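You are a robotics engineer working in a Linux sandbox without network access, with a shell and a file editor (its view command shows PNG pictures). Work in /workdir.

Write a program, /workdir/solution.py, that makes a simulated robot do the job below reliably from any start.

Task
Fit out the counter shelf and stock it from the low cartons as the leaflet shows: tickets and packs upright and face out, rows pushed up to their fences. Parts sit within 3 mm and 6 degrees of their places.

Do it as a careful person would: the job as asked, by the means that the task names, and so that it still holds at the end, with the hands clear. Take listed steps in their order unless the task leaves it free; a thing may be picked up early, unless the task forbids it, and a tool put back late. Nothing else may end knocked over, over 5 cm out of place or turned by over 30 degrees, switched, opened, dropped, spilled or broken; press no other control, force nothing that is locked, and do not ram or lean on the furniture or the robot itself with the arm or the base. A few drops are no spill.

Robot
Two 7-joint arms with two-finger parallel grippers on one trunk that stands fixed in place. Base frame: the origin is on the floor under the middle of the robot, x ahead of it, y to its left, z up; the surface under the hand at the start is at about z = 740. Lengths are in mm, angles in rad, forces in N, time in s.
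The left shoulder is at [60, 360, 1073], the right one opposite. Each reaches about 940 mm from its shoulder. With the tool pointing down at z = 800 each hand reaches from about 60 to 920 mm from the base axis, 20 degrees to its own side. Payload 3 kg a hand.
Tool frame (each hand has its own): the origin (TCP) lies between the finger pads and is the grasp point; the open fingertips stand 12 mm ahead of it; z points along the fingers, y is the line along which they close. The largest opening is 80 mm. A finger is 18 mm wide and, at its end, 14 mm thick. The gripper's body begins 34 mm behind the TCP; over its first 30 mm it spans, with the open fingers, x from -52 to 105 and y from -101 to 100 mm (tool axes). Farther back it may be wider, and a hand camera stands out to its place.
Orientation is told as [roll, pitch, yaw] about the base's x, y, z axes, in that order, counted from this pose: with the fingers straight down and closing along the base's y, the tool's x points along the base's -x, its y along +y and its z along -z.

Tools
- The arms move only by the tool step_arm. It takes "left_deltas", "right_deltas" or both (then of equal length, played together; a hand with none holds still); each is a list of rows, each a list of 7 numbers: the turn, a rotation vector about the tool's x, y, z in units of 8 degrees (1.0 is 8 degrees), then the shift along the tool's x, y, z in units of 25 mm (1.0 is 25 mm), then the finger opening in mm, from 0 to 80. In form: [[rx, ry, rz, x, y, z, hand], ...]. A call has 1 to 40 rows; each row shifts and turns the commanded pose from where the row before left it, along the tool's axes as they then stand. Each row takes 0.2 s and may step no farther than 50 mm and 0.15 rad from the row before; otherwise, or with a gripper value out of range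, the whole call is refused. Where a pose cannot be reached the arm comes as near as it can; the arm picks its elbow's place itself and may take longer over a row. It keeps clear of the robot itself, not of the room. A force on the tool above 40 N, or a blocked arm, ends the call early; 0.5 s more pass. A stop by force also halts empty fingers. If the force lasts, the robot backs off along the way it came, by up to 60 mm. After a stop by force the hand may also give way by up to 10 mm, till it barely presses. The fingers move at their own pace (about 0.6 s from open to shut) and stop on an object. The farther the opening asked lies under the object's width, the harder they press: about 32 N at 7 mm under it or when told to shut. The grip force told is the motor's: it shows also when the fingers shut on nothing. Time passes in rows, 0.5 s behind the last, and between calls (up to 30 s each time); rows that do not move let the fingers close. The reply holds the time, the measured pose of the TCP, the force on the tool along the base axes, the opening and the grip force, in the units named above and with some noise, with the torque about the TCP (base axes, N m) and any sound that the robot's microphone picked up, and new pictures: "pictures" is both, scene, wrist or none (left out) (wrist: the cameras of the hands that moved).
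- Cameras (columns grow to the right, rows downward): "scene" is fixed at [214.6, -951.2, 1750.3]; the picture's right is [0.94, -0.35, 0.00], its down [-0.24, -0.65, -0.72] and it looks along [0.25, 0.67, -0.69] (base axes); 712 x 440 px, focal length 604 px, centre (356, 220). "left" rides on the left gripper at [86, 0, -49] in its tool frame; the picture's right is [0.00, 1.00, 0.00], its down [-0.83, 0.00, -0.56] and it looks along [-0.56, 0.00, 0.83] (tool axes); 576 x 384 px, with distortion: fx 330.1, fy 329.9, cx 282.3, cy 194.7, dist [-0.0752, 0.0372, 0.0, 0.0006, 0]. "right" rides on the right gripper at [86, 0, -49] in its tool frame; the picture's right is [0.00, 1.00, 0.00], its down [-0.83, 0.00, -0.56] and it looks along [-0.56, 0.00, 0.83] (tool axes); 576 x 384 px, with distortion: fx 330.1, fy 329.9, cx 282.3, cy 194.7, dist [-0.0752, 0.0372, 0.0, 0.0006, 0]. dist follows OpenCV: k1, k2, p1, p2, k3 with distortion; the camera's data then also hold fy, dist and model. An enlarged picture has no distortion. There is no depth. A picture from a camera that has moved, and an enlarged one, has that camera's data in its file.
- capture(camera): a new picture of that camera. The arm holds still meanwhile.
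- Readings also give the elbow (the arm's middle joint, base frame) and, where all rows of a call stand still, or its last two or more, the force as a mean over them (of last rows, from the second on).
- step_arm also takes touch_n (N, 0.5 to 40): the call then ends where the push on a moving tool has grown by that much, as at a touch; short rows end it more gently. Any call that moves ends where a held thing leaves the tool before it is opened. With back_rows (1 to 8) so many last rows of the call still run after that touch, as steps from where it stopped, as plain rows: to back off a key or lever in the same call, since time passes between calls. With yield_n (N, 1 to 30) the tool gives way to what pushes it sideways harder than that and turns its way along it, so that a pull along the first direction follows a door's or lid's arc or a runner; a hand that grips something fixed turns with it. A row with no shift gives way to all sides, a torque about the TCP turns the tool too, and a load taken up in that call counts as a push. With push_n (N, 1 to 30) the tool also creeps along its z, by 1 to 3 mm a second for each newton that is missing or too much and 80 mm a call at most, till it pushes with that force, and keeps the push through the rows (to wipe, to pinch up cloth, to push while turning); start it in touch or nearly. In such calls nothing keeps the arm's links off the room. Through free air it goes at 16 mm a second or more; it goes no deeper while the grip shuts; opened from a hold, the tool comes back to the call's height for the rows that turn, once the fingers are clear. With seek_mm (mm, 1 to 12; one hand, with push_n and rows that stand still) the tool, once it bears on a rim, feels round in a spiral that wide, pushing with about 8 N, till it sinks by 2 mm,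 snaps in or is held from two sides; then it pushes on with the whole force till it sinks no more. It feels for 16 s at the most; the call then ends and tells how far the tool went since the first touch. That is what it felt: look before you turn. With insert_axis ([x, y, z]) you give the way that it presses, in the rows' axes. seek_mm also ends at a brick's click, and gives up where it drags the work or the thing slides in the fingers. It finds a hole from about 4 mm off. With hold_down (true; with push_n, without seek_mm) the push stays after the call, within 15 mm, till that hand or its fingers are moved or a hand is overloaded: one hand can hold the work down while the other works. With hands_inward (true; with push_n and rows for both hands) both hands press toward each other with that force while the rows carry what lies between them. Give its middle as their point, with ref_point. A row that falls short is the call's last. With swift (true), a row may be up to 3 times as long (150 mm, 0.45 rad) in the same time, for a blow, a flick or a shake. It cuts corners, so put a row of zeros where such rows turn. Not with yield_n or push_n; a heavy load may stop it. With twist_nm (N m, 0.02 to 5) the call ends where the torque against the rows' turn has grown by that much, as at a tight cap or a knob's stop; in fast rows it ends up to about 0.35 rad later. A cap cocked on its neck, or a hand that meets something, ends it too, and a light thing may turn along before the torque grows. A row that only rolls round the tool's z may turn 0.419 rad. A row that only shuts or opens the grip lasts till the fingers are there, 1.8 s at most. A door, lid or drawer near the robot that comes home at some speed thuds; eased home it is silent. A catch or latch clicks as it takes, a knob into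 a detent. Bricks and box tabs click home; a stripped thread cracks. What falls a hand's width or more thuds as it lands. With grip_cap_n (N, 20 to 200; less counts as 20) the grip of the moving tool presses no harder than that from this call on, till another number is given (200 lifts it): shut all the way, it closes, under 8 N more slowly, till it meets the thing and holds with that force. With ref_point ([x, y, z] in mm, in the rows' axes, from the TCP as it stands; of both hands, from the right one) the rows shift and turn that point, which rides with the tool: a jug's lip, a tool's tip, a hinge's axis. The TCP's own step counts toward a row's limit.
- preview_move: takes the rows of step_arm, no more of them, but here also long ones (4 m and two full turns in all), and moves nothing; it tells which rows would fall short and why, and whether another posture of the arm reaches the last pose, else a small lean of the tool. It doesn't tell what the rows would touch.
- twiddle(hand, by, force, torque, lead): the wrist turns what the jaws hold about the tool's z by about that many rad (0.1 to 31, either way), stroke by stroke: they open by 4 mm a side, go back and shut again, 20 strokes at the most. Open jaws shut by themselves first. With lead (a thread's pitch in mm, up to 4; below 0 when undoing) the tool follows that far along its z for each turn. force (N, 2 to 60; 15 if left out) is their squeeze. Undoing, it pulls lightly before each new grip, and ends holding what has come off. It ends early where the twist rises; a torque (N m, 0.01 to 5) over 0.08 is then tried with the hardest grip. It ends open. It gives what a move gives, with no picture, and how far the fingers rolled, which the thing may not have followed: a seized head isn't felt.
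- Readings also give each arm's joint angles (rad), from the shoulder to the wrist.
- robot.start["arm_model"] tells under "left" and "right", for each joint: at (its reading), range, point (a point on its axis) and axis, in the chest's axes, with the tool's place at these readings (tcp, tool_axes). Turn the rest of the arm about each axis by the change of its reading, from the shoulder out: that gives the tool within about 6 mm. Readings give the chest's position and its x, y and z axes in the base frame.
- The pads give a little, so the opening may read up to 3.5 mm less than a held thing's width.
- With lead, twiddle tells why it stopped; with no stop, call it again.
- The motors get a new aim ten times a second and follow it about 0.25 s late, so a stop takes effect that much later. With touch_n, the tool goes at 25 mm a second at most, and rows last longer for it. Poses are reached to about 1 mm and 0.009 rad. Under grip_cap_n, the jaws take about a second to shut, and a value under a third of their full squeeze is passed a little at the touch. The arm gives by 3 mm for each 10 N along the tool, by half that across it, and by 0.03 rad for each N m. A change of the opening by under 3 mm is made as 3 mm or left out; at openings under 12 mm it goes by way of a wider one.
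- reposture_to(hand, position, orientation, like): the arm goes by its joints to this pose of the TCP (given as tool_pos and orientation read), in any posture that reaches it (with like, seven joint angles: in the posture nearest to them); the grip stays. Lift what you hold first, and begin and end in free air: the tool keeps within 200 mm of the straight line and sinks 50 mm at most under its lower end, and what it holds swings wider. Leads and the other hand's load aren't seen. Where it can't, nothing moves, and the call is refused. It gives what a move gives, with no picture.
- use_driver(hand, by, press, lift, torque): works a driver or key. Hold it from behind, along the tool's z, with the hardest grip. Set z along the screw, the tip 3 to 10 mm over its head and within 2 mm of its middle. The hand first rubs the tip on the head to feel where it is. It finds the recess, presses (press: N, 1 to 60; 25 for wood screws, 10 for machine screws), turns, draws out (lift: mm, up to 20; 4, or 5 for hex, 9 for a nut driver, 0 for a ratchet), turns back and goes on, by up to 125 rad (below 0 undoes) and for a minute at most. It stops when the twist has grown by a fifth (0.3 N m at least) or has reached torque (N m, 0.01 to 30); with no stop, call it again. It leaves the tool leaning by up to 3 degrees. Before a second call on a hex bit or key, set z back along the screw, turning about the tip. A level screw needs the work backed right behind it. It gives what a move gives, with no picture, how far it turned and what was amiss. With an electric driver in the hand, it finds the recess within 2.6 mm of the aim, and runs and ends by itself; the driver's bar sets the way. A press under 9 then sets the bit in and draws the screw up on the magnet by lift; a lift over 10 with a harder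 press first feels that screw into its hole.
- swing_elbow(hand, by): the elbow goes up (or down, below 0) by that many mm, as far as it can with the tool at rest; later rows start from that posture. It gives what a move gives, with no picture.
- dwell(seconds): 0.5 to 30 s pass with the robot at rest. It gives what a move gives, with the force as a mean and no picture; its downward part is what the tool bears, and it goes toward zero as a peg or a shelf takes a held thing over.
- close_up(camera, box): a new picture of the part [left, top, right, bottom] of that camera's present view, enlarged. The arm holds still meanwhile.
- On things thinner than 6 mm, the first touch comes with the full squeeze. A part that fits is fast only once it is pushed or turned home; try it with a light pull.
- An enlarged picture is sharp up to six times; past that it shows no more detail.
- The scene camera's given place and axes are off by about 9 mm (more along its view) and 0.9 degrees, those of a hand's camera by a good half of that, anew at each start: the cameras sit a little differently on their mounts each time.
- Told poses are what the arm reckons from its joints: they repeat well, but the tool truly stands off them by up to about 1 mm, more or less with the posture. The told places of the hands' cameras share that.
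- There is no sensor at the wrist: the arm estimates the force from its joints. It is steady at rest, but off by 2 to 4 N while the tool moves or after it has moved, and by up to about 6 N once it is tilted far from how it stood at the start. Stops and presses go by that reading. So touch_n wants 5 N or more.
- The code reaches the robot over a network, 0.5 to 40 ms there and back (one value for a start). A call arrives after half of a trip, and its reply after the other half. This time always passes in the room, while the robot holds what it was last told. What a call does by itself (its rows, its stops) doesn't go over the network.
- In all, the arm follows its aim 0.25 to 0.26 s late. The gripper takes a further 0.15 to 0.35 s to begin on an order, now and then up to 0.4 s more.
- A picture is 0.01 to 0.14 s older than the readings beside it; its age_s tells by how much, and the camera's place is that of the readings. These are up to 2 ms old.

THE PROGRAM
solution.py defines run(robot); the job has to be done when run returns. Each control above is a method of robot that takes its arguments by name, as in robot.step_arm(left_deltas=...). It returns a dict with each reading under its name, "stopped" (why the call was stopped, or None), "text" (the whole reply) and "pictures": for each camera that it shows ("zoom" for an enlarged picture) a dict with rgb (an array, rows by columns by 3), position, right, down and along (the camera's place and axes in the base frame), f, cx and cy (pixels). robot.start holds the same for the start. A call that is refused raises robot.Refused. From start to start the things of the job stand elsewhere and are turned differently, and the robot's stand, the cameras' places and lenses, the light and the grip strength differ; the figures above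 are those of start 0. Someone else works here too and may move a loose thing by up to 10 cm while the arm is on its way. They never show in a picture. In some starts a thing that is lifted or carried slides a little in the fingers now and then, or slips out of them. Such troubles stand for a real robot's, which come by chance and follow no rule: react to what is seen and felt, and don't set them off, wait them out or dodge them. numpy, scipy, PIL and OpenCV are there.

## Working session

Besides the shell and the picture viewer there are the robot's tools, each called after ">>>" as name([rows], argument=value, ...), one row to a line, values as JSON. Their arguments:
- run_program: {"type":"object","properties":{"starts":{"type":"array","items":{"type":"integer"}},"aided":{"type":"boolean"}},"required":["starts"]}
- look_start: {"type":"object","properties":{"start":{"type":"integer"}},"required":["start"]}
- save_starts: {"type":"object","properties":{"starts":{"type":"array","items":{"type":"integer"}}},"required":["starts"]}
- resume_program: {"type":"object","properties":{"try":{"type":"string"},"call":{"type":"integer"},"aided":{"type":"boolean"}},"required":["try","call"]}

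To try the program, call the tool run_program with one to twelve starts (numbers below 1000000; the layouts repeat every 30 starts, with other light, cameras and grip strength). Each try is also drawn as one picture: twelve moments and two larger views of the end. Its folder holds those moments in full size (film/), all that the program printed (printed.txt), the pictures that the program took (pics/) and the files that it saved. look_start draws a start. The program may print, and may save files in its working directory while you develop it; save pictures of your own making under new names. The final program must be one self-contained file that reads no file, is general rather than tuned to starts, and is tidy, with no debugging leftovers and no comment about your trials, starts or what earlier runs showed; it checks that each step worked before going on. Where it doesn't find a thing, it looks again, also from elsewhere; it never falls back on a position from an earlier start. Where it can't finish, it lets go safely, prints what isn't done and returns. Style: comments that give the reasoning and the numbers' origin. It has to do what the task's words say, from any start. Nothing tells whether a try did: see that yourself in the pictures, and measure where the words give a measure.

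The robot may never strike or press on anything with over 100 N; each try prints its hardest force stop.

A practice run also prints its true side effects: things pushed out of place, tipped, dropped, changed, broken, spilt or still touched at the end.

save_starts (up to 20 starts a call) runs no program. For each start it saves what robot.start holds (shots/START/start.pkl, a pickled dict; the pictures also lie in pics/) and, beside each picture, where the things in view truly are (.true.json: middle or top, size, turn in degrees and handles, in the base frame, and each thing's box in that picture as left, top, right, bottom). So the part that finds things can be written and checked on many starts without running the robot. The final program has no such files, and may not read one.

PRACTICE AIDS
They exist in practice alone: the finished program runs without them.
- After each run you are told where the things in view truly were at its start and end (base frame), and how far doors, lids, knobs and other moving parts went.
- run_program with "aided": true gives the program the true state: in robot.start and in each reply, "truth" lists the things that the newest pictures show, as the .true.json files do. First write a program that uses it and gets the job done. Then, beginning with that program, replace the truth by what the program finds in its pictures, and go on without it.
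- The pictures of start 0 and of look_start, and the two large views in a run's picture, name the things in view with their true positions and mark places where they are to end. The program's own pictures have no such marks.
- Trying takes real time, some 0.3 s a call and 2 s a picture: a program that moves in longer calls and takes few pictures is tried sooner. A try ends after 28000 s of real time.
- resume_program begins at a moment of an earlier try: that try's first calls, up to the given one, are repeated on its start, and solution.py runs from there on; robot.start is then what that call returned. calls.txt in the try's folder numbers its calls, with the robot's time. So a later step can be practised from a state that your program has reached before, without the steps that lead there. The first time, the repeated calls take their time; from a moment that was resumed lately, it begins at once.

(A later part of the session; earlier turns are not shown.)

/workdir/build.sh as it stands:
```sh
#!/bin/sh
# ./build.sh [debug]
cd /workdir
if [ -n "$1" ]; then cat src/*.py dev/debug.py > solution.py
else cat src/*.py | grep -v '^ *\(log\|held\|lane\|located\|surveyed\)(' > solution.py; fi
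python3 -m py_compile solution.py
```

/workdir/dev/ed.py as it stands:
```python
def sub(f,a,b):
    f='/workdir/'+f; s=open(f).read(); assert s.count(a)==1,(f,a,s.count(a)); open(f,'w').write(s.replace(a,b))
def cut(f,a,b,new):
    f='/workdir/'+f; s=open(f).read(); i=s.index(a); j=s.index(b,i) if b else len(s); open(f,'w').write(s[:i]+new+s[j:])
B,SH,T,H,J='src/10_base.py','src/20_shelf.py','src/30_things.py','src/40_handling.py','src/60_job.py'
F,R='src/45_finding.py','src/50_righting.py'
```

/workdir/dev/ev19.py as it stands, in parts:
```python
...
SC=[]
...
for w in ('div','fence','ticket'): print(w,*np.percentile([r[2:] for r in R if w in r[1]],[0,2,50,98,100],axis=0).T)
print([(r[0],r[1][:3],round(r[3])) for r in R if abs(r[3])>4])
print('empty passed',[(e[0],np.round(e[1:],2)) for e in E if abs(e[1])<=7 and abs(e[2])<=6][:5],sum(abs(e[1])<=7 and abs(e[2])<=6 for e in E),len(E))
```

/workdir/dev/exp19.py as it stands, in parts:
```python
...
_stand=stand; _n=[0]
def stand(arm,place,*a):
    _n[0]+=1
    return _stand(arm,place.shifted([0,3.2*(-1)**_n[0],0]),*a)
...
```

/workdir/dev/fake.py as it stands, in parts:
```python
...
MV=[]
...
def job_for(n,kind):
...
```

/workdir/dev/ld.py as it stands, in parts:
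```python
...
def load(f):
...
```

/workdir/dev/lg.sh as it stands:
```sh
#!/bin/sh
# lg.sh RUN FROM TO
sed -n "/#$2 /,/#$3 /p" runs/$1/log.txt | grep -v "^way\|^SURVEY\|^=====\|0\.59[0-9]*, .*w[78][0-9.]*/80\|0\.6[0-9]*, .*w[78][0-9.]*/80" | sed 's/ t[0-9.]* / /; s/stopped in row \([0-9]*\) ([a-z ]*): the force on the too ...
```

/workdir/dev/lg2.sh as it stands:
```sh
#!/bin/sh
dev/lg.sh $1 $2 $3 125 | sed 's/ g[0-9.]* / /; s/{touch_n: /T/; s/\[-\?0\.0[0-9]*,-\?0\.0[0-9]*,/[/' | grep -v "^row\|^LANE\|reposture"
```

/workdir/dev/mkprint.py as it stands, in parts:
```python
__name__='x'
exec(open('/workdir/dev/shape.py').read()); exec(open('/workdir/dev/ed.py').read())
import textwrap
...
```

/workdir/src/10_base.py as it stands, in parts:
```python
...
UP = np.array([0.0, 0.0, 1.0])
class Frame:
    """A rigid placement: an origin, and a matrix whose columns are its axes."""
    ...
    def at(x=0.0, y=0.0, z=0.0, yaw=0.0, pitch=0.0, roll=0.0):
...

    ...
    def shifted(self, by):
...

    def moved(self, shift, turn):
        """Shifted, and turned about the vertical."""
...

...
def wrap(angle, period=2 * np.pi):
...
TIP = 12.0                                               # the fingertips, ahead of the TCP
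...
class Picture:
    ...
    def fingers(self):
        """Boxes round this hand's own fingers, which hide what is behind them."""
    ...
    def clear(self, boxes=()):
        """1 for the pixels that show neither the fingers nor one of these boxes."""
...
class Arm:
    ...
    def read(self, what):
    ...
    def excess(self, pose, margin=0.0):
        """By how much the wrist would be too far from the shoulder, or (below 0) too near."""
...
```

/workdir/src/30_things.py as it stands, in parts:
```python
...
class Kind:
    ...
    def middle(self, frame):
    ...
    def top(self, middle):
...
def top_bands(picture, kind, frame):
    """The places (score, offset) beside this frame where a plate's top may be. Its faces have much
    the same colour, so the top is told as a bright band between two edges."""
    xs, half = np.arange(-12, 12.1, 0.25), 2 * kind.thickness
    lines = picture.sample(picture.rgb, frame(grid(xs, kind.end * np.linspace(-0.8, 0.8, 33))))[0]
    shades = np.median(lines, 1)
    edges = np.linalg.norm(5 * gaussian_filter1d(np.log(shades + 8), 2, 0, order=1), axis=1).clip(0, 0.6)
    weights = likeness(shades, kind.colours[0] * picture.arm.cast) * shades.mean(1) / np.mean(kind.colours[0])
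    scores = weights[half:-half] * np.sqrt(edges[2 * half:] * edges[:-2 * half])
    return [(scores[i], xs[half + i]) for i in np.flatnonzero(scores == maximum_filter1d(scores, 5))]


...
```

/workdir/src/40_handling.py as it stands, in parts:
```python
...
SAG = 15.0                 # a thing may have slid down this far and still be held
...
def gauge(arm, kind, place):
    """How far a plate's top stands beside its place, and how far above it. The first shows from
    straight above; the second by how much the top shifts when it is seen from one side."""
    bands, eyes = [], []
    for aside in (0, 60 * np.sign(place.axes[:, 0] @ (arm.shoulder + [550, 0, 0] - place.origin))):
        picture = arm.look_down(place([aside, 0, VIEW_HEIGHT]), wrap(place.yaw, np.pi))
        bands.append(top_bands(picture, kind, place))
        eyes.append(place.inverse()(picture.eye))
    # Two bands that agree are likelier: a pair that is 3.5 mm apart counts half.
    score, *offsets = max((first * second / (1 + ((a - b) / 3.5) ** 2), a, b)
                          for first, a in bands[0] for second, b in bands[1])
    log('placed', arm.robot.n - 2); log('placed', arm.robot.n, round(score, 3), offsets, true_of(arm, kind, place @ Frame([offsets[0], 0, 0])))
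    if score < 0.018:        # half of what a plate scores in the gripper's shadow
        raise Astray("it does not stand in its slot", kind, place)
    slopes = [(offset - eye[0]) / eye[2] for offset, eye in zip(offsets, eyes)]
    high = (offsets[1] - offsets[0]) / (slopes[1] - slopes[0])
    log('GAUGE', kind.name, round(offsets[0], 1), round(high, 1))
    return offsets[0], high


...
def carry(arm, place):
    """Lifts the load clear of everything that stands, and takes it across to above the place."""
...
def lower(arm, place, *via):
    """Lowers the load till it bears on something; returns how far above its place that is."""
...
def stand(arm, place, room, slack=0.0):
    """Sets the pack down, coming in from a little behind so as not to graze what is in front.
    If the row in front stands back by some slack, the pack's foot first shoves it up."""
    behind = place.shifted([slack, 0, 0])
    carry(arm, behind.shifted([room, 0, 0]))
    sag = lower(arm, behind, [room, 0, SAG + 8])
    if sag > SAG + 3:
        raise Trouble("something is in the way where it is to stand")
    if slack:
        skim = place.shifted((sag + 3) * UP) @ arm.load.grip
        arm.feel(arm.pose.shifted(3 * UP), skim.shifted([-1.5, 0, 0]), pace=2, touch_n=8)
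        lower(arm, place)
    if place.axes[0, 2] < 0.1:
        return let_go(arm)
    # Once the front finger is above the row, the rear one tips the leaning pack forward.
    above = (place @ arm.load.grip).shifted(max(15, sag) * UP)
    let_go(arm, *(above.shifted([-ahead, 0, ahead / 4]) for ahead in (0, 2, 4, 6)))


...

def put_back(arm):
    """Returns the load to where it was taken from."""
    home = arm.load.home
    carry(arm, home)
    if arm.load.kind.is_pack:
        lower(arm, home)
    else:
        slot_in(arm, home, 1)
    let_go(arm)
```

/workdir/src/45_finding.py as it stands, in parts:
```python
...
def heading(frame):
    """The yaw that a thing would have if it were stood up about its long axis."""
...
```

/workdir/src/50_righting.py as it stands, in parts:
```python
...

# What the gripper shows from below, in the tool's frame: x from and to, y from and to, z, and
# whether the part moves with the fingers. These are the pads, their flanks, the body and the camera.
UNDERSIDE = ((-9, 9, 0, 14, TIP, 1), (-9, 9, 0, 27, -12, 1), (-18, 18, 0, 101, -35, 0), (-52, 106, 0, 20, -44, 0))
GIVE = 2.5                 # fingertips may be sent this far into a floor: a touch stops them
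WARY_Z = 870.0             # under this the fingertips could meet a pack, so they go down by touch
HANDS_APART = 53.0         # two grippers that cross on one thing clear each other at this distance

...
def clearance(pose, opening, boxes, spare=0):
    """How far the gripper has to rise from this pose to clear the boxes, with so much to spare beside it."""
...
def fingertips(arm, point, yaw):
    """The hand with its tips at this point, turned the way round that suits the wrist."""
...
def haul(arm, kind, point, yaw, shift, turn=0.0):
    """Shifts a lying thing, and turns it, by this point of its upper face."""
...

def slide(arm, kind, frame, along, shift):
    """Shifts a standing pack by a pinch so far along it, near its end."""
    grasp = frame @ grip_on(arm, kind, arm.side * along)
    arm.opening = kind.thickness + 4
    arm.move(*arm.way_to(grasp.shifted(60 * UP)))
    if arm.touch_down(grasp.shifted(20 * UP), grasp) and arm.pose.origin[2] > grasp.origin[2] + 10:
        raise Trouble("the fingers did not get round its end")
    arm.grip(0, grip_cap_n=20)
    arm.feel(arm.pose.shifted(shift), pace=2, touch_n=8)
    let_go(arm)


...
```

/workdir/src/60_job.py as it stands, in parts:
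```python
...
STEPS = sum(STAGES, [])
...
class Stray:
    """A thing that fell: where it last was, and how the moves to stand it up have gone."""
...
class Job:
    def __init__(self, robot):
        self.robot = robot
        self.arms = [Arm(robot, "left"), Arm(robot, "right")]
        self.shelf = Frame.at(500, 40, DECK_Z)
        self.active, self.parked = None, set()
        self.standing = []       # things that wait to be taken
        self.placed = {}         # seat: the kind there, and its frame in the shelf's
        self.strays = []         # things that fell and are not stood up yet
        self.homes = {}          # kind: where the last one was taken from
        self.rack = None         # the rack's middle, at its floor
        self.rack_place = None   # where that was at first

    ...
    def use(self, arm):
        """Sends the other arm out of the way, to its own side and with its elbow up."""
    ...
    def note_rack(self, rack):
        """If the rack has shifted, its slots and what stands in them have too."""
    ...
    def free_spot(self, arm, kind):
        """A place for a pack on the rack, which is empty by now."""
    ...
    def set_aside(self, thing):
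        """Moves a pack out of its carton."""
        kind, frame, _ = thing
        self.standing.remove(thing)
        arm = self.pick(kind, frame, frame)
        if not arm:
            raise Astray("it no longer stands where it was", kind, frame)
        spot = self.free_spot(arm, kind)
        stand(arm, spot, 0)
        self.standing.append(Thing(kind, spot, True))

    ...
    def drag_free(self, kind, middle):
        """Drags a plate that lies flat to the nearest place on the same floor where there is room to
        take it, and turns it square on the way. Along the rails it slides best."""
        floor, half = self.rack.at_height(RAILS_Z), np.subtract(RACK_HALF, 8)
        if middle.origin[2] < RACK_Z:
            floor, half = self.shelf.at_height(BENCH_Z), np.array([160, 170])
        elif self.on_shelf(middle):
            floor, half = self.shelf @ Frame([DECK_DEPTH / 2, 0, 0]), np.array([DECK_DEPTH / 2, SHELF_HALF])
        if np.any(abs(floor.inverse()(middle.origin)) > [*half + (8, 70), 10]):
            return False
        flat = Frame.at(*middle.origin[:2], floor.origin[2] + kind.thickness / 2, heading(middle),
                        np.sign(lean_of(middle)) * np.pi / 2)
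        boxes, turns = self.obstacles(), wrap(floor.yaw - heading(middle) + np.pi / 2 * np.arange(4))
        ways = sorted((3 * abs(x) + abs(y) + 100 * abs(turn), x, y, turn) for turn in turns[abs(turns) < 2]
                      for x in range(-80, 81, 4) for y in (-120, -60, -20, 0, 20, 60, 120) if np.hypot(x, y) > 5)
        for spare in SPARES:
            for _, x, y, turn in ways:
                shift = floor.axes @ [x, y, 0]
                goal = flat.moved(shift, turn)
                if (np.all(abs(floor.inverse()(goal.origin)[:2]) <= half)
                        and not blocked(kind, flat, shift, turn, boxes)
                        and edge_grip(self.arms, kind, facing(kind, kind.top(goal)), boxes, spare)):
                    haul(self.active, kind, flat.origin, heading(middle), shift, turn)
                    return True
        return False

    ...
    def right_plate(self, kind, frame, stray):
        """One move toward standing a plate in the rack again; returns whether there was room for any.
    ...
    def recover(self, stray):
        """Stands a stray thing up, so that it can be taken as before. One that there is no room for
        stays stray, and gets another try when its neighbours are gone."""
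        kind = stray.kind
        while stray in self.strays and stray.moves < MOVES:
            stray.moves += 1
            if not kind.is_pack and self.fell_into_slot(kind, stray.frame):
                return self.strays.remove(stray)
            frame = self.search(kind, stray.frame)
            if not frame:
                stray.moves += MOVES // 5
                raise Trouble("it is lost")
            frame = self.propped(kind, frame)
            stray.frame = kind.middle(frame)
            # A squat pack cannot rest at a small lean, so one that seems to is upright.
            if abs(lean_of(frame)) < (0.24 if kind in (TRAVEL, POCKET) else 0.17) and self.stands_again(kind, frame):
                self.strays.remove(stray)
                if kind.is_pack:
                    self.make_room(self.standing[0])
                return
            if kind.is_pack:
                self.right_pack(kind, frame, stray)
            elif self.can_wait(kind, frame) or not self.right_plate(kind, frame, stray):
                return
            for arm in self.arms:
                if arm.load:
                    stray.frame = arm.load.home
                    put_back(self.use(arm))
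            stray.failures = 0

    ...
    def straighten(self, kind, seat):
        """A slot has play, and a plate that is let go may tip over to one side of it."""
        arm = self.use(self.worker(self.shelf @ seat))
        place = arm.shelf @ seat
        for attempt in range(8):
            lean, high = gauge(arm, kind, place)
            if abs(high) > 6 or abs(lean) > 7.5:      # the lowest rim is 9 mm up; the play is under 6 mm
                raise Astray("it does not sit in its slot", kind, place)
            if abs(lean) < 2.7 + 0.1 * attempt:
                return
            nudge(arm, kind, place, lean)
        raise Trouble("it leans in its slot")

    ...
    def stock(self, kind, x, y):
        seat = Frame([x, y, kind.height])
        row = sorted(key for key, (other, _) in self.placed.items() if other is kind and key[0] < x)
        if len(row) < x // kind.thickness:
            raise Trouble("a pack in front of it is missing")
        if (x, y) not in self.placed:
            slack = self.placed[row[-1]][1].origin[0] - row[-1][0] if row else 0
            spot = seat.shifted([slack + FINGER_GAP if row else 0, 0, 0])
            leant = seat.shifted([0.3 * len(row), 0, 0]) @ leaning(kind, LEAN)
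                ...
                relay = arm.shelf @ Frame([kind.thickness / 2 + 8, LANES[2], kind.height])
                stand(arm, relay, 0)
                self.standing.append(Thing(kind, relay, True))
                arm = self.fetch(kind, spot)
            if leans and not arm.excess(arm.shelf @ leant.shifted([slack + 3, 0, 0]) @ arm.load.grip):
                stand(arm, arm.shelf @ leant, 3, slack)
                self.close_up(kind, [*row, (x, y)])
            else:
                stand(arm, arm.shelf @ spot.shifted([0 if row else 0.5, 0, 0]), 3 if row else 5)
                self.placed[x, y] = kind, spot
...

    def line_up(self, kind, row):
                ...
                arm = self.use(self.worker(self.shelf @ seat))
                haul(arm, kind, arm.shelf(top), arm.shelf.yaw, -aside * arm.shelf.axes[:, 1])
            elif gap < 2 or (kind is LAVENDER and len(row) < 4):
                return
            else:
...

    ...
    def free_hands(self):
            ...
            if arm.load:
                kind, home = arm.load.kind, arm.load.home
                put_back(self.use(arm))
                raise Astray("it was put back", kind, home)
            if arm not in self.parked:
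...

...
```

```bash
cd /workdir; grep "^=====\|^row\|^touch\|ASTRAY\|TROUBLE\|push_n\|^LANE\|^  L\|TIP" runs/068_start1037/log.txt | sed 's/ t[0-9.]* / /; s/ g[0-9.]* / /; s/, /,/g' | cut -c1-140
```

```text
===== travel pack 18.0 130.0
touch [-0.04 -0.28  0.37]
row 293 0.63 [ 0.38 -3.27  0.  ] -0.1
LANE [('tra',[18.2,124.8,32.4],-91.0,0)]
   #299 l n2 [586.2,178.3,844.0] [-0.002,0.002,0.007] F[-2.5,-3.0,5.1] w31.8/32 {'push_n': 5} 
row 302 0.6 [ 0.61 -0.98  0.  ] 0.1
LANE [('tra',[19.6,127.9,31.9],-90.0,0)]
===== travel pack 54.0 130.0
touch [-0.22  0.46  0.47]
row 318 0.63 [-0.17  3.77  0.  ] 0.1
row 318 0.37 [-0.05 -1.8   0.  ] -1.0
LANE [('tra',[17.1,127.8,32.4],-90.0,0)]
   #324 l n2 [639.2,180.4,843.9] [0.0,-0.002,0.0] F[-3.2,2.8,6.9] w31.8/32 {'push_n': 5} 
row 327 0.57 [1.08 1.82 0.  ] -0.4
row 327 0.55 [ 1.9  -0.98  0.  ] 2.0
LANE [('tra',[18.6,127.9,31.9],-90.0,0)]
row 333 0.59 [0.24 2.07 0.  ] -0.2
row 333 0.58 [ 0.79 -0.95  0.  ] 1.1
LANE [('tra',[18.6,127.9,31.9],-90.0,0)]
===== travel pack 90.0 130.0
touch [-0.07  0.02 -0.43]
row 347 0.59 [-0.11 -2.51  0.  ] 0.1
row 347 0.59 [0.31 2.11 0.  ] 0.9
row 349 0.55 [-1.17 -1.    0.  ] 0.2
LANE [('tra',[107.6,126.0,31.9],-90.0,0),('tra',[17.6,127.9,31.9],-90.0,0)]
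   #353 l n1 [674.1,178.3,844.0] [0.0,-0.002,0.005] F[-1.3,-2.9,4.0] w31.8/32 {'push_n': 5} 
row 356 0.59 [ 0.26 -1.29  0.  ] 0.5
row 356 0.61 [0.49 2.06 0.  ] 0.8
row 358 0.57 [-1.3  -0.75  0.  ] 0.6
LANE [('tra',[107.6,127.0,31.9],-89.0,0),('tra',[17.6,127.9,31.9],-90.0,0)]
row 364 0.57 [ 0.04 -1.39  0.  ] -0.3
row 364 0.58 [-0.42  1.94  0.  ] 0.7
row 366 0.58 [-1.35 -1.04  0.  ] -0.0
LANE [('tra',[91.6,127.0,31.9],-90.0,0),('tra',[17.6,127.9,31.9],-90.0,0)]
===== pocket pack 17.0 0.0
touch [ 4.94 -0.38 34.57]
TROUBLE something is in the way where it is to stand
touch [ 0.21 -0.32  4.  ]
ASTRAY it was put back
===== pocket pack 17.0 0.0
  L397 0.92/0.00 [ 618 -285  775] [-179    1   -1] 
touch [0.71 1.12 0.37]
row 413 0.57 [-0.4  -1.25  0.  ] -0.2
LANE []
===== pocket pack 51.0 0.0
touch [ 0.65  0.17 -0.03]
row 429 0.38 [0.15 3.12 0.  ] -0.2
row 429 0.38 [ 0.54 -1.94  0.  ] 0.2
LANE [('poc',[68.7,3.0,32.9],-90.0,0)]
   #433 l n2 [636.0,49.0,845.9] [0.0,-0.002,0.0] F[-0.3,2.3,2.9] w24.9/25 {'push_n': 5} 
row 436 0.44 [0.68 0.49 0.  ] -0.5
row 436 0.45 [ 0.46 -1.76  0.  ] 0.2
LANE [('poc',[68.7,-0.0,32.9],-90.0,0)]
row 442 0.42 [0.32 0.93 0.  ] -0.4
row 442 0.44 [ 0.26 -1.58  0.  ] 0.1
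LANE [('poc',[51.7,-0.1,32.9],-90.0,0)]
===== pocket pack 85.0 0.0
touch [ 0.42 -0.19 -0.43]
row 456 0.45 [ 0.72 -3.32  0.  ] -0.2
row 456 0.48 [0.29 0.54 0.  ] -0.1
row 458 0.41 [-0.91 -1.85  0.  ] -0.1
LANE [('poc',[50.7,-0.1,32.9],-90.0,0),('poc',[102.7,-4.0,32.9],-90.0,0)]
   #462 l n2 [669.8,47.2,846.2] [-0.003,0.002,0.0] F[-3.3,-2.7,7.3] w24.6/25 {'push_n': 5} 
row 465 0.45 [ 0.8  -1.57  0.  ] -0.3
row 465 0.47 [0.25 0.75 0.  ] 0.1
row 467 0.43 [-0.85 -1.93  0.  ] -0.0
LANE [('poc',[50.7,-0.1,32.9],-90.0,0),('poc',[102.7,-3.0,32.9],-90.0,0)]
row 473 0.43 [ 0.73 -1.79  0.  ] -0.2
row 473 0.45 [0.02 0.59 0.  ] -0.0
row 475 0.41 [-0.79 -1.86  0.  ] 0.0
LANE [('poc',[50.7,-0.1,32.9],-90.0,0),('poc',[86.7,-2.0,32.9],-90.0,0)]
===== lavender pack 15.0 -130.0
touch [ 3.22 -1.27 22.17]
TROUBLE something is in the way where it is to stand
touch [ 0.05 -0.04 14.6 ]
ASTRAY it was put back
===== lavender pack 15.0 -130.0
  L504 0.96/0.00 [494 415 799] [ 8  9 -4] err [1 1 0] y8 t13
touch [-0.07  0.24  8.67]
row 520 0.18 [ 0.48 -6.4   0.  ] -1.1
row 522 0.18 [ 0.58 -5.94  0.  ] -1.0
ASTRAY it does not stand in its row
===== lavender pack 15.0 -130.0
  L535 0.69/0.45 [587 -78 822] [ 0  6 -4] err [ 4 -6 -9] y0 t21
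touch [ 5.18  0.07 29.87]
TROUBLE something is in the way where it is to stand
touch [0.28 0.24 0.3 ]
ASTRAY it was put back
===== lavender pack 15.0 -130.0
  L572 0.97/0.41 [679 426 786] [-175    0   -2] err [-3  1 -1] y185 t0
touch [ 5.07 -1.29 29.97]
TROUBLE something is in the way where it is to stand
touch [ 0.26 -0.53  0.1 ]
ASTRAY it was put back
===== lavender pack 15.0 -130.0
  L603 0.96/0.00 [679 425 786] [-175    0   -3] err [-3  1 -1] y186 t0
touch [ 6.54 -0.58 29.47]
TROUBLE something is in the way where it is to stand
touch [0.06 0.84 0.2 ]
ASTRAY it was put back
```

```bash
cd /workdir; python3 - <<'E'
exec(open('dev/ed.py').read())
cut(H,'def stand(','    if sag > SAG + 3:','''def stand(arm, place, entry=(0, 0), slack=0.0):
    """Sets the pack down, coming in from this far behind and beside its place. If the row in front
    stands back by some slack, the pack's foot first shoves it up."""
    behind = place.shifted([slack, 0, 0])
    carry(arm, behind.shifted([*entry, 0]))
    sag = lower(arm, behind, [*entry, SAG + 8])
''')
sub(J,'stand(arm, spot, 0)','stand(arm, spot)')
sub(J,'stand(arm, relay, 0)','stand(arm, relay)')
sub(J,'''            if leans and not arm.excess(''','''            # It comes in from behind, so as not to graze what is in front. A lane leaves 4 mm at each
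            # end of it, so after a miss it comes in a little to one side, and then to the other.
            entry = (3 if row else 5, wrap(2 * self.entries[x, y], 6))
            self.entries[x, y] += 1
            if leans and not arm.excess(''')
sub(J,'stand(arm, arm.shelf @ leant, 3, slack)','stand(arm, arm.shelf @ leant, entry, slack)')
sub(J,'0.5, 0, 0]), 3 if row else 5)','0.5, 0, 0]), entry)')
sub(J,'''        self.homes = {} ''','''        self.entries = Counter() # seat: how often a pack was brought there
        self.homes = {} ''')
sub(J,'''                kind, home = arm.load.kind, arm.load.home
                put_back(self.use(arm))
''','''                # A pack may have swung in the fingers; on the open rack it comes level again.
                kind = arm.load.kind
                home = self.free_spot(arm, kind) if kind.is_pack else arm.load.home
                put_back(self.use(arm), home)
''')
sub(J,'''                    put_back(self.use(arm))
''','''                    put_back(self.use(arm), stray.frame)
''')
sub(H,'''def put_back(arm):
    """Returns the load to where it was taken from."""
    home = arm.load.home
''','''def put_back(arm, home):
    """Stands the load where it can wait to be taken again."""
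''')
sub(J,'''                haul(arm, kind, arm.shelf(top), arm.shelf.yaw, -aside * arm.shelf.axes[:, 1])
''','''                shift = -(aside + 0.7 * np.sign(aside)) * arm.shelf.axes[:, 1]      # arm and pads give a little
                haul(arm, kind, arm.shelf(top), arm.shelf.yaw, shift)
''')
sub(J,'''            if abs(high) > 6 or abs(lean) > 7.5:      # the lowest rim is 9 mm up; the play is under 6 mm
''','''            # With one end on the lowest rim a plate's middle is 4.5 mm up; the play is under 6 mm.
            if not -6 < high < 3.7 or abs(lean) > 7.5:
''')
E
grep -n "def wrap" -A4 src/10_base.py; sed -i 's/if abs(r\[3\])>4\]/if r[3]>2.4]/' dev/ev19.py; python3 dev/ev19.py | sed -n 4p
```

```text
65:def wrap(angle, period=2 * np.pi):
66-    return (angle + period / 2) % period - period / 2
67-
68-
69-def unit(vectors):
[('046_75:626', 'pur', 3), ('047_73:362', 'lon', 9), ('047_73:442', 'lon', 7), ('048_76:126', 'lon', 3), ('049_80:128', 'lon', 3), ('049_82:144', 'sho', 3), ('063_92:131', 'div', 6), ('063_99:199', 'lon', 3), ('067_1064:169', 'lon', 3), ('067_1077:132', 'lon', 3), ('067_1077:152', 'sho', 3), ('067_11:259', 'pur', 3)]
```

```bash
cd /workdir; python3 - <<'E'
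exec(open('dev/ed.py').read())
sub(T,'''    scores = weights[half:-half] * np.sqrt(edges[2 * half:] * edges[:-2 * half])
''','''    scores = gaussian_filter1d(weights[half:-half] * np.sqrt(edges[2 * half:] * edges[:-2 * half]), 2.5)
''')
E
sed -i 's/round(r\[3\])) for r in R if r\[3\]>2.4\]/round(float(r[3]),1),float(r[2])) for r in R if r[3]>2.4]/' dev/ev19.py; python3 dev/ev19.py
```

```text
div [-4.25 -2.79  0.    3.25  4.  ] [-1.36 -1.29  0.    1.29  6.18] [0.07 0.09 0.23 0.35 0.39]
fence [-3.5  -3.5   0.    2.75  3.25] [-1.93 -1.12  0.    1.75 10.85] [0.03 0.05 0.19 0.3  0.33]
ticket [-5.5  -5.5  -0.25  4.88  5.  ] [-2.57 -1.97 -0.64  0.99  1.31] [0.02 0.03 0.14 0.3  0.33]
[('047_73:362', 'lon', 10.8, -3.5), ('047_73:442', 'lon', 8.5, -3.5), ('063_92:131', 'div', 6.2, -0.25)]
empty passed [] 0 115
```

```bash
cd /workdir; python3 - <<'E'
exec(open('dev/ed.py').read())
sub(H,'score < 0.018: ','score < 0.011: ')
sub(J,'not -6 < high < 3.7','not -5 < high < 3.5')
E
sed -n "/#250 /,/#430 /p" runs/067_start1075/log.txt | grep "^MOVE\|^GAP\|ASTRAY\|TROUBLE\|push_n\|^  L\|5.5}" | sed 's/ t[0-9.]* / /; s/ g[0-9.]* / /; s/, /,/g; s/stopped in row \([0-9]*\) ([a-z ]*): the force on the tool changed.*/TOUCH\1/' | cut -c1-170; echo; dev/lg2.sh 067_start1057 83 93
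```

```text
  L254 0.32/0.09 [507  38 752] [180  -1  87] err [0 0 1] y2 t66
MOVE take
MOVE draw
MOVE gap
GAP 39.603737206128756 False -62.396262793871244
   #259 r n13 [456.7,0.5,768.2] [0.0,0.002,0.039] F[0.5,-1.3,1.6] w36.9/37 {'touch_n': 5.5} TOUCH9
   #260 r n21 [394.5,-1.0,768.2] [0.0,-0.002,0.04] F[2.6,-0.2,6.5] w36.9/37 {'push_n': 5} 
  L273 0.84/0.00 [505  39 741] [178   0 -90] err [0 0 0] y-1 t90
MOVE take
MOVE draw
MOVE gap
GAP 101.4000675616528 False -0.5999324383471958
MOVE swing
MOVE drag
   #276 l n13 [504.8,39.0,755.0] [-0.002,0.002,-0.03] F[-2.1,-0.2,0.9] w19.8/20 {'touch_n': 5.5} TOUCH8
   #277 l n12 [486.2,45.9,755.3] [0.007,-0.035,-0.451] F[-3.4,2.5,5.9] w19.8/20 {'push_n': 5} stopped in row 6 (left hand): the force on the tool passed its limit at 46 N
TROUBLE it could not be dragged
  L291 0.70/0.00 [487  45 741] [161   0 -90] err [ 1 -1  0] y-19 t90
MOVE take
MOVE draw
MOVE gap
GAP 101.1685370431556 False -0.8314629568444047
MOVE swing
MOVE drag
   #294 l n14 [486.3,45.3,755.0] [-0.004,-0.002,-0.323] F[-1.4,-2.1,2.9] w19.8/20 {'touch_n': 5.5} TOUCH7
   #295 l n9 [477.8,46.2,755.7] [0.018,-0.035,-0.567] F[-0.7,1.0,0.1] w19.8/20 {'push_n': 5} stopped in row 4 (left hand): the force on the tool passed its limit at 48 N 
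TROUBLE it could not be dragged
  L309 0.71/0.00 [480  46 741] [-28   0  91] err [ 1 -1  0] y-29 t90
MOVE take
MOVE draw
MOVE gap
GAP 101.69945726210221 False -0.30054273789778563
MOVE swing
MOVE drag
   #312 l n13 [479.1,45.7,755.0] [0.0,-0.007,-0.487] F[-0.5,0.2,2.0] w20.2/20 {'touch_n': 5.5} TOUCH8
   #313 l n8 [471.9,48.7,755.8] [0.021,-0.037,-0.656] F[-2.9,1.3,2.9] w20.2/20 {'push_n': 5} stopped in row 4 (left hand): the force on the tool passed its limit at 50 N 
TROUBLE it could not be dragged
TROUBLE it has fallen and could not be stood up
  L327 0.72/0.00 [473  51 741] [145   1 -90] err [2 0 0] y-35 t90
MOVE take
MOVE draw
MOVE gap
GAP 110.17527270337723 False 0
MOVE swing
MOVE graze
MOVE drag
   #330 l n13 [472.3,51.9,755.2] [0.0,-0.002,-0.606] F[-0.8,0.4,-0.2] w19.9/20 {'touch_n': 5.5} TOUCH8
   #331 l n7 [464.0,52.5,755.9] [0.021,-0.035,-0.776] F[-3.4,0.5,1.7] w19.8/20 {'push_n': 5} stopped in row 4 (left hand): the force on the tool passed its limit at 46 N 
TROUBLE it could not be dragged
  L345 0.68/0.00 [464  53 741] [-41  -1 -90] err [1 0 0] y-41 t90
MOVE take
MOVE draw
MOVE gap
GAP 119.91360698536954 False 0
MOVE swing
MOVE graze
MOVE drag
   #348 l n13 [462.7,53.1,755.1] [-0.002,0.0,-0.724] F[-1.1,-1.3,-0.9] w19.9/20 {'touch_n': 5.5} TOUCH8
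   #349 l n7 [453.9,52.9,756.3] [0.025,-0.035,-0.97] F[-3.9,-0.5,-0.5] w19.9/20 {'push_n': 5} stopped in row 5 (left hand): the force on the tool passed its limit at 43 N
TROUBLE it could not be dragged
  L363 0.68/0.00 [457  55 742] [-50  -1  90] err [2 1 1] y-50 t90
MOVE take
   #369 r n6 [436.8,40.1,758.1] [0.003,-0.002,0.705] F[0.0,-1.6,2.0] w58.9/59 {'touch_n': 5.5} TOUCH5
TROUBLE the fingers did not get round it
TROUBLE it has fallen and could not be stood up
  L382 0.67/0.00 [457  55 741] [130   0 -91] err [2 1 0] y-50 t90
MOVE take
   #388 r n5 [439.6,41.8,758.0] [0.007,0.002,0.7] F[-0.7,-0.7,1.2] w58.9/59 {'touch_n': 5.5} TOUCH5
TROUBLE the fingers did not get round it
  L401 0.69/0.00 [456  55 741] [130   1 -91] err [1 1 0] y-50 t90
MOVE take
   #407 r n5 [442.4,44.1,752.3] [0.002,0.0,0.703] F[-0.4,-1.2,0.3] w58.9/59 {'touch_n': 5.5} 
   #422 l n10 [288.8,141.0,778.5] [-0.003,-0.007,-1.44] F[-0.9,-0.3,1.5] w3.0/0 {'touch_n': 5.5} 

#83 l n1 [571.4,44.4,824.8] [0.002] F[0.4,0.2,-1.3] w3.5/0 T8} 
#84 l n1 [571.2,44.4,824.7] [0.002] F[0.3,0.3,-1.3] w3.5/0 {pictures: wrist} 
HELD carried 84 divider [  0.37  -1.13 -13.57] tilt 0
#85 l n2 [576.9,44.0,812.7] [0.004] F[-2.4,-1.3,-0.9] w3.5/0 T7} 
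#86 l n10 [577.0,43.7,811.2] [0.004] F[-2.9,-0.6,-0.5] w3.5/0 T5.5} TOUCH3
touch [-0.93 -0.43 13.58]
#87 l n3 [576.4,45.9,810.5] [-0.003] F[-4.1,-5.4,8.5] w3.6/0 {push_n: 8,seek_mm: 3} the left tool went since
SEEK [-1.53  1.77 12.88] None
#88 l n1 [576.3,45.5,810.5] [-0.003] F[0.8,-3.8,0.7] w3.6/0  
#89 l n2 [576.0,45.5,811.2] [-0.003] F[1.2,-3.7,-2.1] w3.6/0 T7} 
#90 l n9 [576.5,45.5,810.8] [-0.002] F[-0.4,-3.2,-0.9] w3.5/0 T5.5} TOUCH3
touch [ 0.2   0.   13.18]
#91 l n3 [577.1,45.8,810.0] [-0.019] F[1.1,-7.9,4.2] w3.7/0 {push_n: 8,seek_mm: 3} the left tool went sin
SEEK [-0.83  1.67 12.38] None
#92 l n1 [577.1,44.6,809.9] [-0.019] F[-1.9,-3.2,2.0] w3.6/0  
TROUBLE it did not go into its slot
#93 l n3 [576.8,46.0,867.2] [-0.026] F[0.1,-1.1,-1.4] w3.5/0  
```

```bash
cd /workdir; python3 - <<'E'
exec(open('dev/ed.py').read())
sub(R,'''def slide(arm''','''def stroke(arm, kind, middle, shift, turn, boxes):
    """The hand's yaw for hauling a flat plate, and as much of the turn as the gripper's body has
    room for among the boxes; or None."""
    for share in (1, 0.7, 0.5, 0.3, 0):
        for yaw in heading(middle) + np.array(sorted(np.linspace(-1.5, 1.5, 21), key=abs)):
            start = fingertips(arm, middle.origin + kind.thickness / 2 * UP, yaw)
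            way = [start.moved(part * shift, part * share * turn) for part in np.linspace(0, 1, 6)]
            if not any(clearance(pose, 0.25 * kind.length, boxes, 3) for pose in way):
                return yaw, share * turn
    return None


def slide(arm''')
sub(J,'''                    haul(self.active, kind, flat.origin, heading(middle), shift, turn)
                    return True
''','''                    way = stroke(self.active, kind, flat, shift, turn, boxes)
                    if way:
                        haul(self.active, kind, flat.origin, way[0], shift, way[1])
                        return True
''')
E
cat dev/fake.py
```

```text
# kinematic stand-in: smoke test of the planning code
exec(open('/workdir/dev/load.py').read())
import time
MV=[]
def log(*a):
    if a[0]=='MOVE': MV.append(a[1])
class Fake:
    class Refused(Exception): pass
    def __init__(s):
        s.start=pickle.load(open('/workdir/shots/0/start.pkl','rb')); s.r=dict(s.start)
    def step_arm(s,**k):
        h='left' if 'left_deltas' in k else 'right'; r=s.r=dict(s.r)
        p=hand(*r[h+'_tool_pos'],*r[h+'_orientation'][::-1])
        for row in k[h+'_deltas']: p=p@Frame.twist(np.r_[np.array(row[3:6])*25,np.radians(row[:3])*8])
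        r[h+'_tool_pos']=p.origin; r[h+'_orientation']=Rotation.from_matrix((p@FINGERS_DOWN).axes).as_euler('xyz')
        r[h+'_grip_width']=s.kind.height if row[6]==s.kind.height-8 else row[6] or s.kind.thickness
        r['stopped']='touch' if k.get('touch_n')==5.5 else None; r['text']=''
        return r
    def reposture_to(s,**k): return s.r
    swing_elbow=reposture_to
def job_for(n,kind):
    rb=Fake(); rb.kind=kind; job=Job(rb); job.shelf=Frame.at(517,50,DECK_Z); job.rack=Frame.at(517+RACK_X,50,RACK_Z,.02)
    for a in job.arms: a.shelf=job.shelf
    job.placed={(x,y):(k,seat_of(k,x,y)) for k,x,y in STEPS[:n]}
    homes=[(3,100),(2,100),(3,-100),(2,-100),(1,150),(1,0),(1,-150),(0,125),(0,0),(0,-125)]
    fr=[job.rack@Frame([RACK_SLOTS[i],y,k.height]) for (i,y),(k,_,_) in zip(homes,STEPS)]
    job.standing=[Thing(STEPS[i][0],fr[i],True) for i in range(n+1,10)]; job.homes[kind]=fr[n]; job.active=job.arms[0]
    return job
if __name__=='__main__':
  for n,x,y,z,yaw,lean in [(0,-92,100,778,0,-35),(3,-60,-100,753,0,110),(3,-80,-100,758,0,90),(1,-105,100,758,5,90),(5,-140,0,757.5,0,90),(5,-53,0,750,0,-65),(5,-52,0,750,0,115),(7,-50,130,755,0,55),(7,-50,130,755,0,-125),(7,-32,130,766.5,0,90),(7,30,130,769.5,0,90),(2,100,-30,770,70,90),(5,30,0,769.5,10,90),(7,-150,120,762,0,50),(4,-152,150,772,0,-40),(3,-64,100,742,0,90),(3,-64,101,742,0,90),(7,-62,101,741.5,0,90),(5,-58,101,741.5,0,90),(3,-62,102,750,0,107)]:
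    kind=STEPS[n][0]; job=job_for(n,kind); MV.clear(); job.note_rack(job.rack@Frame([{100:-27,101:-64,102:-19}[y] if z<751 and y>99 else 0,0,0])); t=time.time()
    f=kind.top(Frame.at(517+x,50+y,z,np.radians(yaw),np.radians(lean)))
    try: r=job.right_plate(kind,f,Stray(kind,f))
    except Trouble as e: r=e
    a=job.active
    print(kind.name,x,y,z,lean,MV,r,(a.pose.origin-[517,50,0]).round(),round(a.angles(a.pose)[2],2),round(time.time()-t,1))
```

```bash
cd /workdir; python3 dev/fake.py | cut -c1-150; cat > /tmp/f.py <<'E'
__name__='x'
exec(open('/workdir/dev/fake.py').read())
_h=haul
def haul(arm,kind,p,yaw,shift,turn=0): 
    global f
    print('  haul',round(yaw,2),shift.round(),round(turn,2)); f=kind.top(kind.middle(f).moved(shift,turn)); _h(arm,kind,p,yaw,shift,turn)
for n,y in ((8,88),(9,0),(9,60),(7,0),(6,30),(5,60)):
  kind=STEPS[n][0]; job=job_for(n,kind); job.note_rack(job.rack@Frame([-64,0,0]))
  f=kind.top(Frame.at(517-62,50+y,741.5,0,np.pi/2)); print(kind.name,y)
  for i in range(6):
    MV.clear(); t=time.time()
    try: r=job.right_plate(kind,f,Stray(kind,f))
    except Trouble as e: r=e
    print(' ',MV[-1],r,round(time.time()-t,1))
    if MV[-1]!='drag': break
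E
python3 /tmp/f.py
```

```text
divider -92 100 778 -35 ['swing', 'shove'] True [-111.  157.  791.] -1.57 0.6
divider -60 -100 753 110 ['take', 'draw'] True [ -88. -100.  778.] 0.0 0.4
divider -80 -100 758 90 ['take', 'draw', 'gap', 'swing', 'drag'] True [-104. -100.  776.] 0.02 10.1
divider -105 100 758 90 ['take'] True [-109.  121. 1000.] -1.55 0.3
short fence -140 0 757.5 90 ['take', 'draw', 'gap', 'swing', 'drag'] True [-140.  -20.  775.] 0.02 0.2
short fence -53 0 750 -65 ['take', 'draw'] True [-90.  -1. 777.] 0.0 0.0
short fence -52 0 750 115 ['take', 'draw', 'gap'] True [-96.   1. 774.] 0.02 0.0
blue ticket -50 130 755 55 ['take', 'draw'] True [-42. 130. 786.] 0.0 0.0
blue ticket -50 130 755 -125 ['take', 'draw'] True [-42. 130. 786.] 0.0 0.0
blue ticket -32 130 766.5 90 ['take', 'draw'] True [-42. 130. 786.] 0.0 0.1
blue ticket 30 130 769.5 90 ['take', 'draw', 'gap', 'swing', 'drag'] True [ 58. 130. 788.] -0.8 1.7
divider 100 -30 770 90 ['take'] True [ -73. -126. 1000.] 1.59 0.0
short fence 30 0 769.5 90 ['take'] True [-137.  -26. 1000.] 1.59 0.0
blue ticket -150 120 762 50 ['swing'] True [-170.  120.  783.] -1.57 0.6
long fence -152 150 772 -40 ['swing'] True [-138.  175.  784.] -1.57 0.5
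divider -64 100 742 90 ['take', 'draw', 'gap'] True [-173.   -1.  774.] 0.02 0.4
divider -64 101 742 90 ['take', 'draw', 'gap', 'swing', 'drag'] True [-84. 101. 760.] 0.0 12.4
blue ticket -62 101 741.5 90 ['take', 'draw', 'gap', 'swing', 'drag'] True [-90. 101. 759.] -0.47 1.9
short fence -58 101 741.5 90 ['take', 'draw', 'gap', 'swing', 'drag', 'graze'] False [  31.  251. 1034.] 0.0 25.3
divider -62 102 750 107 ['take', 'draw', 'gap'] True [-107.    0.  774.] 0.02 0.4
yellow ticket 88
  graze False 26.8
purple ticket 0
  haul 0.02 [-5. -0. -0.] 0
  gap True 0.1
purple ticket 60
  graze False 25.7
blue ticket 0
  haul 0.02 [-5. -0. -0.] 0
  gap True 0.1
long fence 30
  haul 0.0 [-20. -60.   0.] 0.0
  drag True 6.1
  take True 0.1
short fence 60
  haul 0.0 [-20.   0.   0.] 0.0
  drag True 1.3
  take True 0.1
```

```bash
cd /workdir; python3 - <<'E'
exec(open('dev/ed.py').read())
cut(R,'# What the gripper shows','GIVE =','''# What the gripper shows from below, in the tool's frame: x from and to, y from and to, z, and
# whether the part moves with the fingers.
UNDERSIDE = ((-9, 9, 0, 14, TIP, 1), (-9, 9, 0, 27, -12, 1),          # the pads and their flanks
             (-18, 18, 0, 101, -35, 0),                               # the body
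             (0, 106, 0, 20, -44, 0), (-52, 0, 0, 20, -55, 0))        # the camera and the wrist
''')
E
python3 /tmp/f.py
```

```text
yellow ticket 88
  haul 0.15 [-28.   0.   0.] -0.47
  drag True 2.7
  haul 0.73 [  0. -20.   0.] -1.1
  drag True 1.0
  take True 0.0
purple ticket 0
  haul 0.02 [-5. -0. -0.] 0
  gap True 0.1
purple ticket 60
  haul 0.0 [-28.   0.   0.] -0.0
  drag True 2.5
  haul 0.15 [ 0. 20.  0.] -0.47
  drag True 2.3
  haul 0.28 [  0. -20.   0.] -0.55
  drag True 1.2
  haul 0.33 [8. 0. 0.] -0.55
  drag True 0.2
  take True 0.0
blue ticket 0
  haul 0.02 [-5. -0. -0.] 0
  gap True 0.1
long fence 30
  haul 0.0 [-20. -60.   0.] 0.0
  drag True 7.7
  take True 0.1
short fence 60
  haul 0.0 [-20.   0.   0.] 0.0
  drag True 1.4
  take True 0.1
```

```bash
cd /workdir; ./build.sh; wc solution.py; awk 'length>115 {print NR": "length}' solution.py | tr '\n' ' '; python3 -m pyflakes solution.py 2>&1 | head; grep -n "log(\|true_of\|robot\.n\b\|print(" solution.py; sed -n 1,135p solution.py
```

```text
  2196  14644 114108 solution.py
796: 117 949: 117 1069: 116 1155: 120 1205: 119 1297: 121 1374: 118 1612: 118 1720: 117 1781: 118 1924: 116 1972: 117 
python3.13: No module named pyflakes
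666:    off = np.log(rgb + 8) - np.log(np.minimum(gain.clip(1, 2.5) * colour, 255) + 8)
668:    brighter = np.log(rgb + 8).mean(-1) - np.log(colour + 8).mean()
686:    shades = np.log(lines[1:4].mean(0) + 8)
700:    edges = np.linalg.norm(5 * gaussian_filter1d(np.log(shades + 8), 2, 0, order=1), axis=1).clip(0, 0.6)
2191:                print(f"Not done: the {kind.name} at ({x:.0f}, {y:.0f}) on the shelf:",
"""Fits out the counter shelf and stocks it, in the leaflet's order: four dividers, three fences,
three tickets, and then a row each of travel, pocket and lavender packs.

Everything is measured with the hand cameras. Each arm first looks at the shelf from several sides,
which tells both where the shelf is and how its camera sits on the mount. A thing is found from high
up, measured from straight above just before it is taken, set down by touch, and checked in its place.
Whatever falls is looked for, stood up again and taken anew.

"Plates" are the dividers, fences and tickets. Lengths are in mm, angles in rad and forces in N. The
robot's figures are from its description; those of the furniture and the things were measured on them.
"""
from collections import Counter, namedtuple

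import cv2
import numpy as np
from scipy.ndimage import gaussian_filter, gaussian_filter1d, map_coordinates, maximum_filter1d
from scipy.optimize import least_squares, minimize
from scipy.spatial.transform import Rotation

# ---------------------------------------------------------------- geometry

UP = np.array([0.0, 0.0, 1.0])


class Frame:
    """A rigid placement: an origin, and a matrix whose columns are its axes."""

    def __init__(self, origin=(0, 0, 0), axes=None):
        self.origin = np.array(origin, float)
        self.axes = np.eye(3) if axes is None else np.array(axes, float)

    @staticmethod
    def at(x=0.0, y=0.0, z=0.0, yaw=0.0, pitch=0.0, roll=0.0):
        return Frame((x, y, z), Rotation.from_euler("xyz", [roll, pitch, yaw]).as_matrix())

    @staticmethod
    def twist(six):
        """From a shift and a rotation vector."""
        return Frame(six[:3], Rotation.from_rotvec(six[3:]).as_matrix())

    def __matmul__(self, other):
        return Frame(self(other.origin), self.axes @ other.axes)

    def __call__(self, points):
        return np.asarray(points, float) @ self.axes.T + self.origin

    def inverse(self):
        return Frame(-self.origin @ self.axes, self.axes.T)

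    def shifted(self, by):
        return Frame(self.origin + by, self.axes)

    def moved(self, shift, turn):
        """Shifted, and turned about the vertical."""
        return Frame(self.origin + shift, Frame.at(yaw=turn).axes @ self.axes)

    def at_height(self, z):
        return Frame([*self.origin[:2], z], self.axes)

    @property
    def yaw(self):
        return np.arctan2(self.axes[1, 0], self.axes[0, 0])


def wrap(angle, period=2 * np.pi):
    return (angle + period / 2) % period - period / 2


def unit(vectors):
    return vectors / (np.linalg.norm(vectors, axis=-1, keepdims=True) + 1e-12)


def hidden(eye, points, boxes):
    """Which points lie behind one of the boxes (frame, half sizes), seen from the eye."""
    behind = np.zeros(len(points), bool)
    for frame, half in boxes:
        into = frame.inverse()
        start = into(eye)
        way = into(points) - start + 1e-9
        a, b = (-np.array(half) - start) / way, (np.array(half) - start) / way
        enter, leave = np.minimum(a, b).max(1), np.maximum(a, b).min(1)
        behind |= (enter < leave) & (enter < 1) & (leave > 0)
    return behind


class Trouble(Exception):
    """A step did not work out; the text says how."""


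class Astray(Trouble):
    """A thing of this kind has left the hand or its place; the frame is where it last was."""

    def __init__(self, text, kind, frame):
        super().__init__(text)
        self.kind, self.frame = kind, frame


# ---------------------------------------------------------------- the robot

FINGERS_DOWN = Frame(axes=np.diag([-1.0, 1.0, -1.0]))   # the tool at roll = pitch = yaw = 0
CAMERA_LEAN = 0.5975                                     # of the hand camera, toward the fingers
CAMERA = Frame([86, 0, -49], np.transpose([[0, 1, 0],
                                           [-np.cos(CAMERA_LEAN), 0, -np.sin(CAMERA_LEAN)],
                                           [-np.sin(CAMERA_LEAN), 0, np.cos(CAMERA_LEAN)]]))
TIP = 12.0                                               # the fingertips, ahead of the TCP
ROW_MM, ROW_RAD, MAX_ROWS = 45.0, 0.14, 40               # a little under step_arm's limits
WRIST_BACK, WRIST_ASIDE = 207.0, 88.0                    # the wrist's middle, from the TCP
WRIST_SPAN = (222.0, 712.0)                              # from the shoulder, inside the elbow's stops
NEAR, REACH = 312.0, 795.0                               # the same for the TCP with the fingers down
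ELBOW_UP = (0.0, -0.4, 0.0, 2.6, 0.0, 0.9, -0.8)
TRUNK_X = 290.0                                          # the wrist stays this far ahead of the trunk
CLEAR_Z = 900.0                                          # an empty hand passes over everything


def hand(x, y, z, yaw=0.0, pitch=0.0, roll=0.0):
    """A tool pose, with its angles counted as the robot tells them."""
    return Frame.at(x, y, z, yaw, pitch, roll) @ FINGERS_DOWN


class Picture:
    """A hand camera's picture. Its pose is the told one, corrected by the arm's mount."""

    def __init__(self, data, arm):
        self.arm, self.width = arm, arm.width
        self.rgb = np.asarray(data["rgb"], np.float32)
        self.grey = self.rgb.mean(2)
        axes = np.transpose([data["right"], data["down"], data["along"]])
        self.told = Frame(data["position"], Rotation.from_matrix(axes).as_matrix())
        self.tool = self.told @ CAMERA.inverse()
        self.focal = np.array([data["f"], data.get("fy", data["f"])])
        self.centre = np.array([data["cx"], data["cy"]]) - 0.5   # told from the pixel's corner
        self.dist = data.get("dist", np.zeros(5))
        self.size = np.array(self.grey.shape[::-1])

    @property
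```

```bash
cd /workdir; awk 'length>115 {print NR": "$0}' solution.py; python3 - <<'E'
import ast,re,collections
s=open('/workdir/solution.py').read(); t=ast.parse(s)
names=set()
for n in ast.walk(t):
    if isinstance(n,(ast.FunctionDef,ast.ClassDef)): names.add(n.name)
    if isinstance(n,ast.alias): names.add(n.asname or n.name)
for n in t.body:
    if isinstance(n,ast.Assign):
        for x in ast.walk(n):
            if isinstance(x,ast.Name) and isinstance(x.ctx,ast.Store): names.add(x.id)
print([n for n in names if len(re.findall(r'\b'+n+r'\b',s))<2])
for f in ast.walk(t):
    if isinstance(f,ast.FunctionDef):
        st={x.id for x in ast.walk(f) if isinstance(x,ast.Name) and isinstance(x.ctx,ast.Store)}|{a.arg for a in f.args.args}
        ld={x.id for x in ast.walk(f) if isinstance(x,ast.Name) and isinstance(x.ctx,ast.Load)}
        u=st-ld-{'_','self'}
        if u: print(f.name,u)
E
```

```text
796:                           key=lambda sighting: sighting[0] - np.linalg.norm(sighting[1].origin - frame.origin) / 200)
949:     return points.reshape(-1, 3), np.repeat(unit(ring * abs(ring) ** 1.6 / half ** 3.6), across, 0), paleness.ravel()
1069:     fit = outline_fit(views, kind, poses, gap) - 0.02 * np.maximum(BENCH_Z - 1 - lowest, 0) - 0.2 * abs(poses[:, 4])
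1155:         values, inside = map(np.hstack, zip(*(picture.sample(image, points) for picture, image in zip(pictures, maps))))
1205:     points = np.vstack([grid(np.linspace(x0 - spare, x1 + spare, 24), np.linspace(y0, y1, 18) + moves * opening / 2, z)
1297:     way = [fingertips(arm, touching([PACK_ROUNDING + 9 + x, 0, 0]), heading(frame)) for x in (7, 3 - stroke, 8 - stroke)]
1374:         return lack, rises.max() + abs(along) / 20, along, [pose.shifted(rise * UP) for pose, rise in zip(way, rises)]
1612:         self.standing = [thing for thing in self.standing if thing.kind.is_pack and self.between_cartons(thing.frame)]
1720:             return [thing for thing in things if np.all(abs(carton.inverse()(thing.frame.origin)[:2]) < (80, reach))]
1781:             score, carton = sightings(arm.look_down(middle.at_height(1150).origin), CARTON, guess, (60, 150), 0.45)[0]
1924:                     if y < (kind.length + thing.kind.length) / 2), key=lambda pair: pair[0], default=(np.inf, None))
1972:             if abs(lean_of(frame)) < (0.24 if kind in (TRAVEL, POCKET) else 0.17) and self.stands_again(kind, frame):
['__call__', '__matmul__']
```

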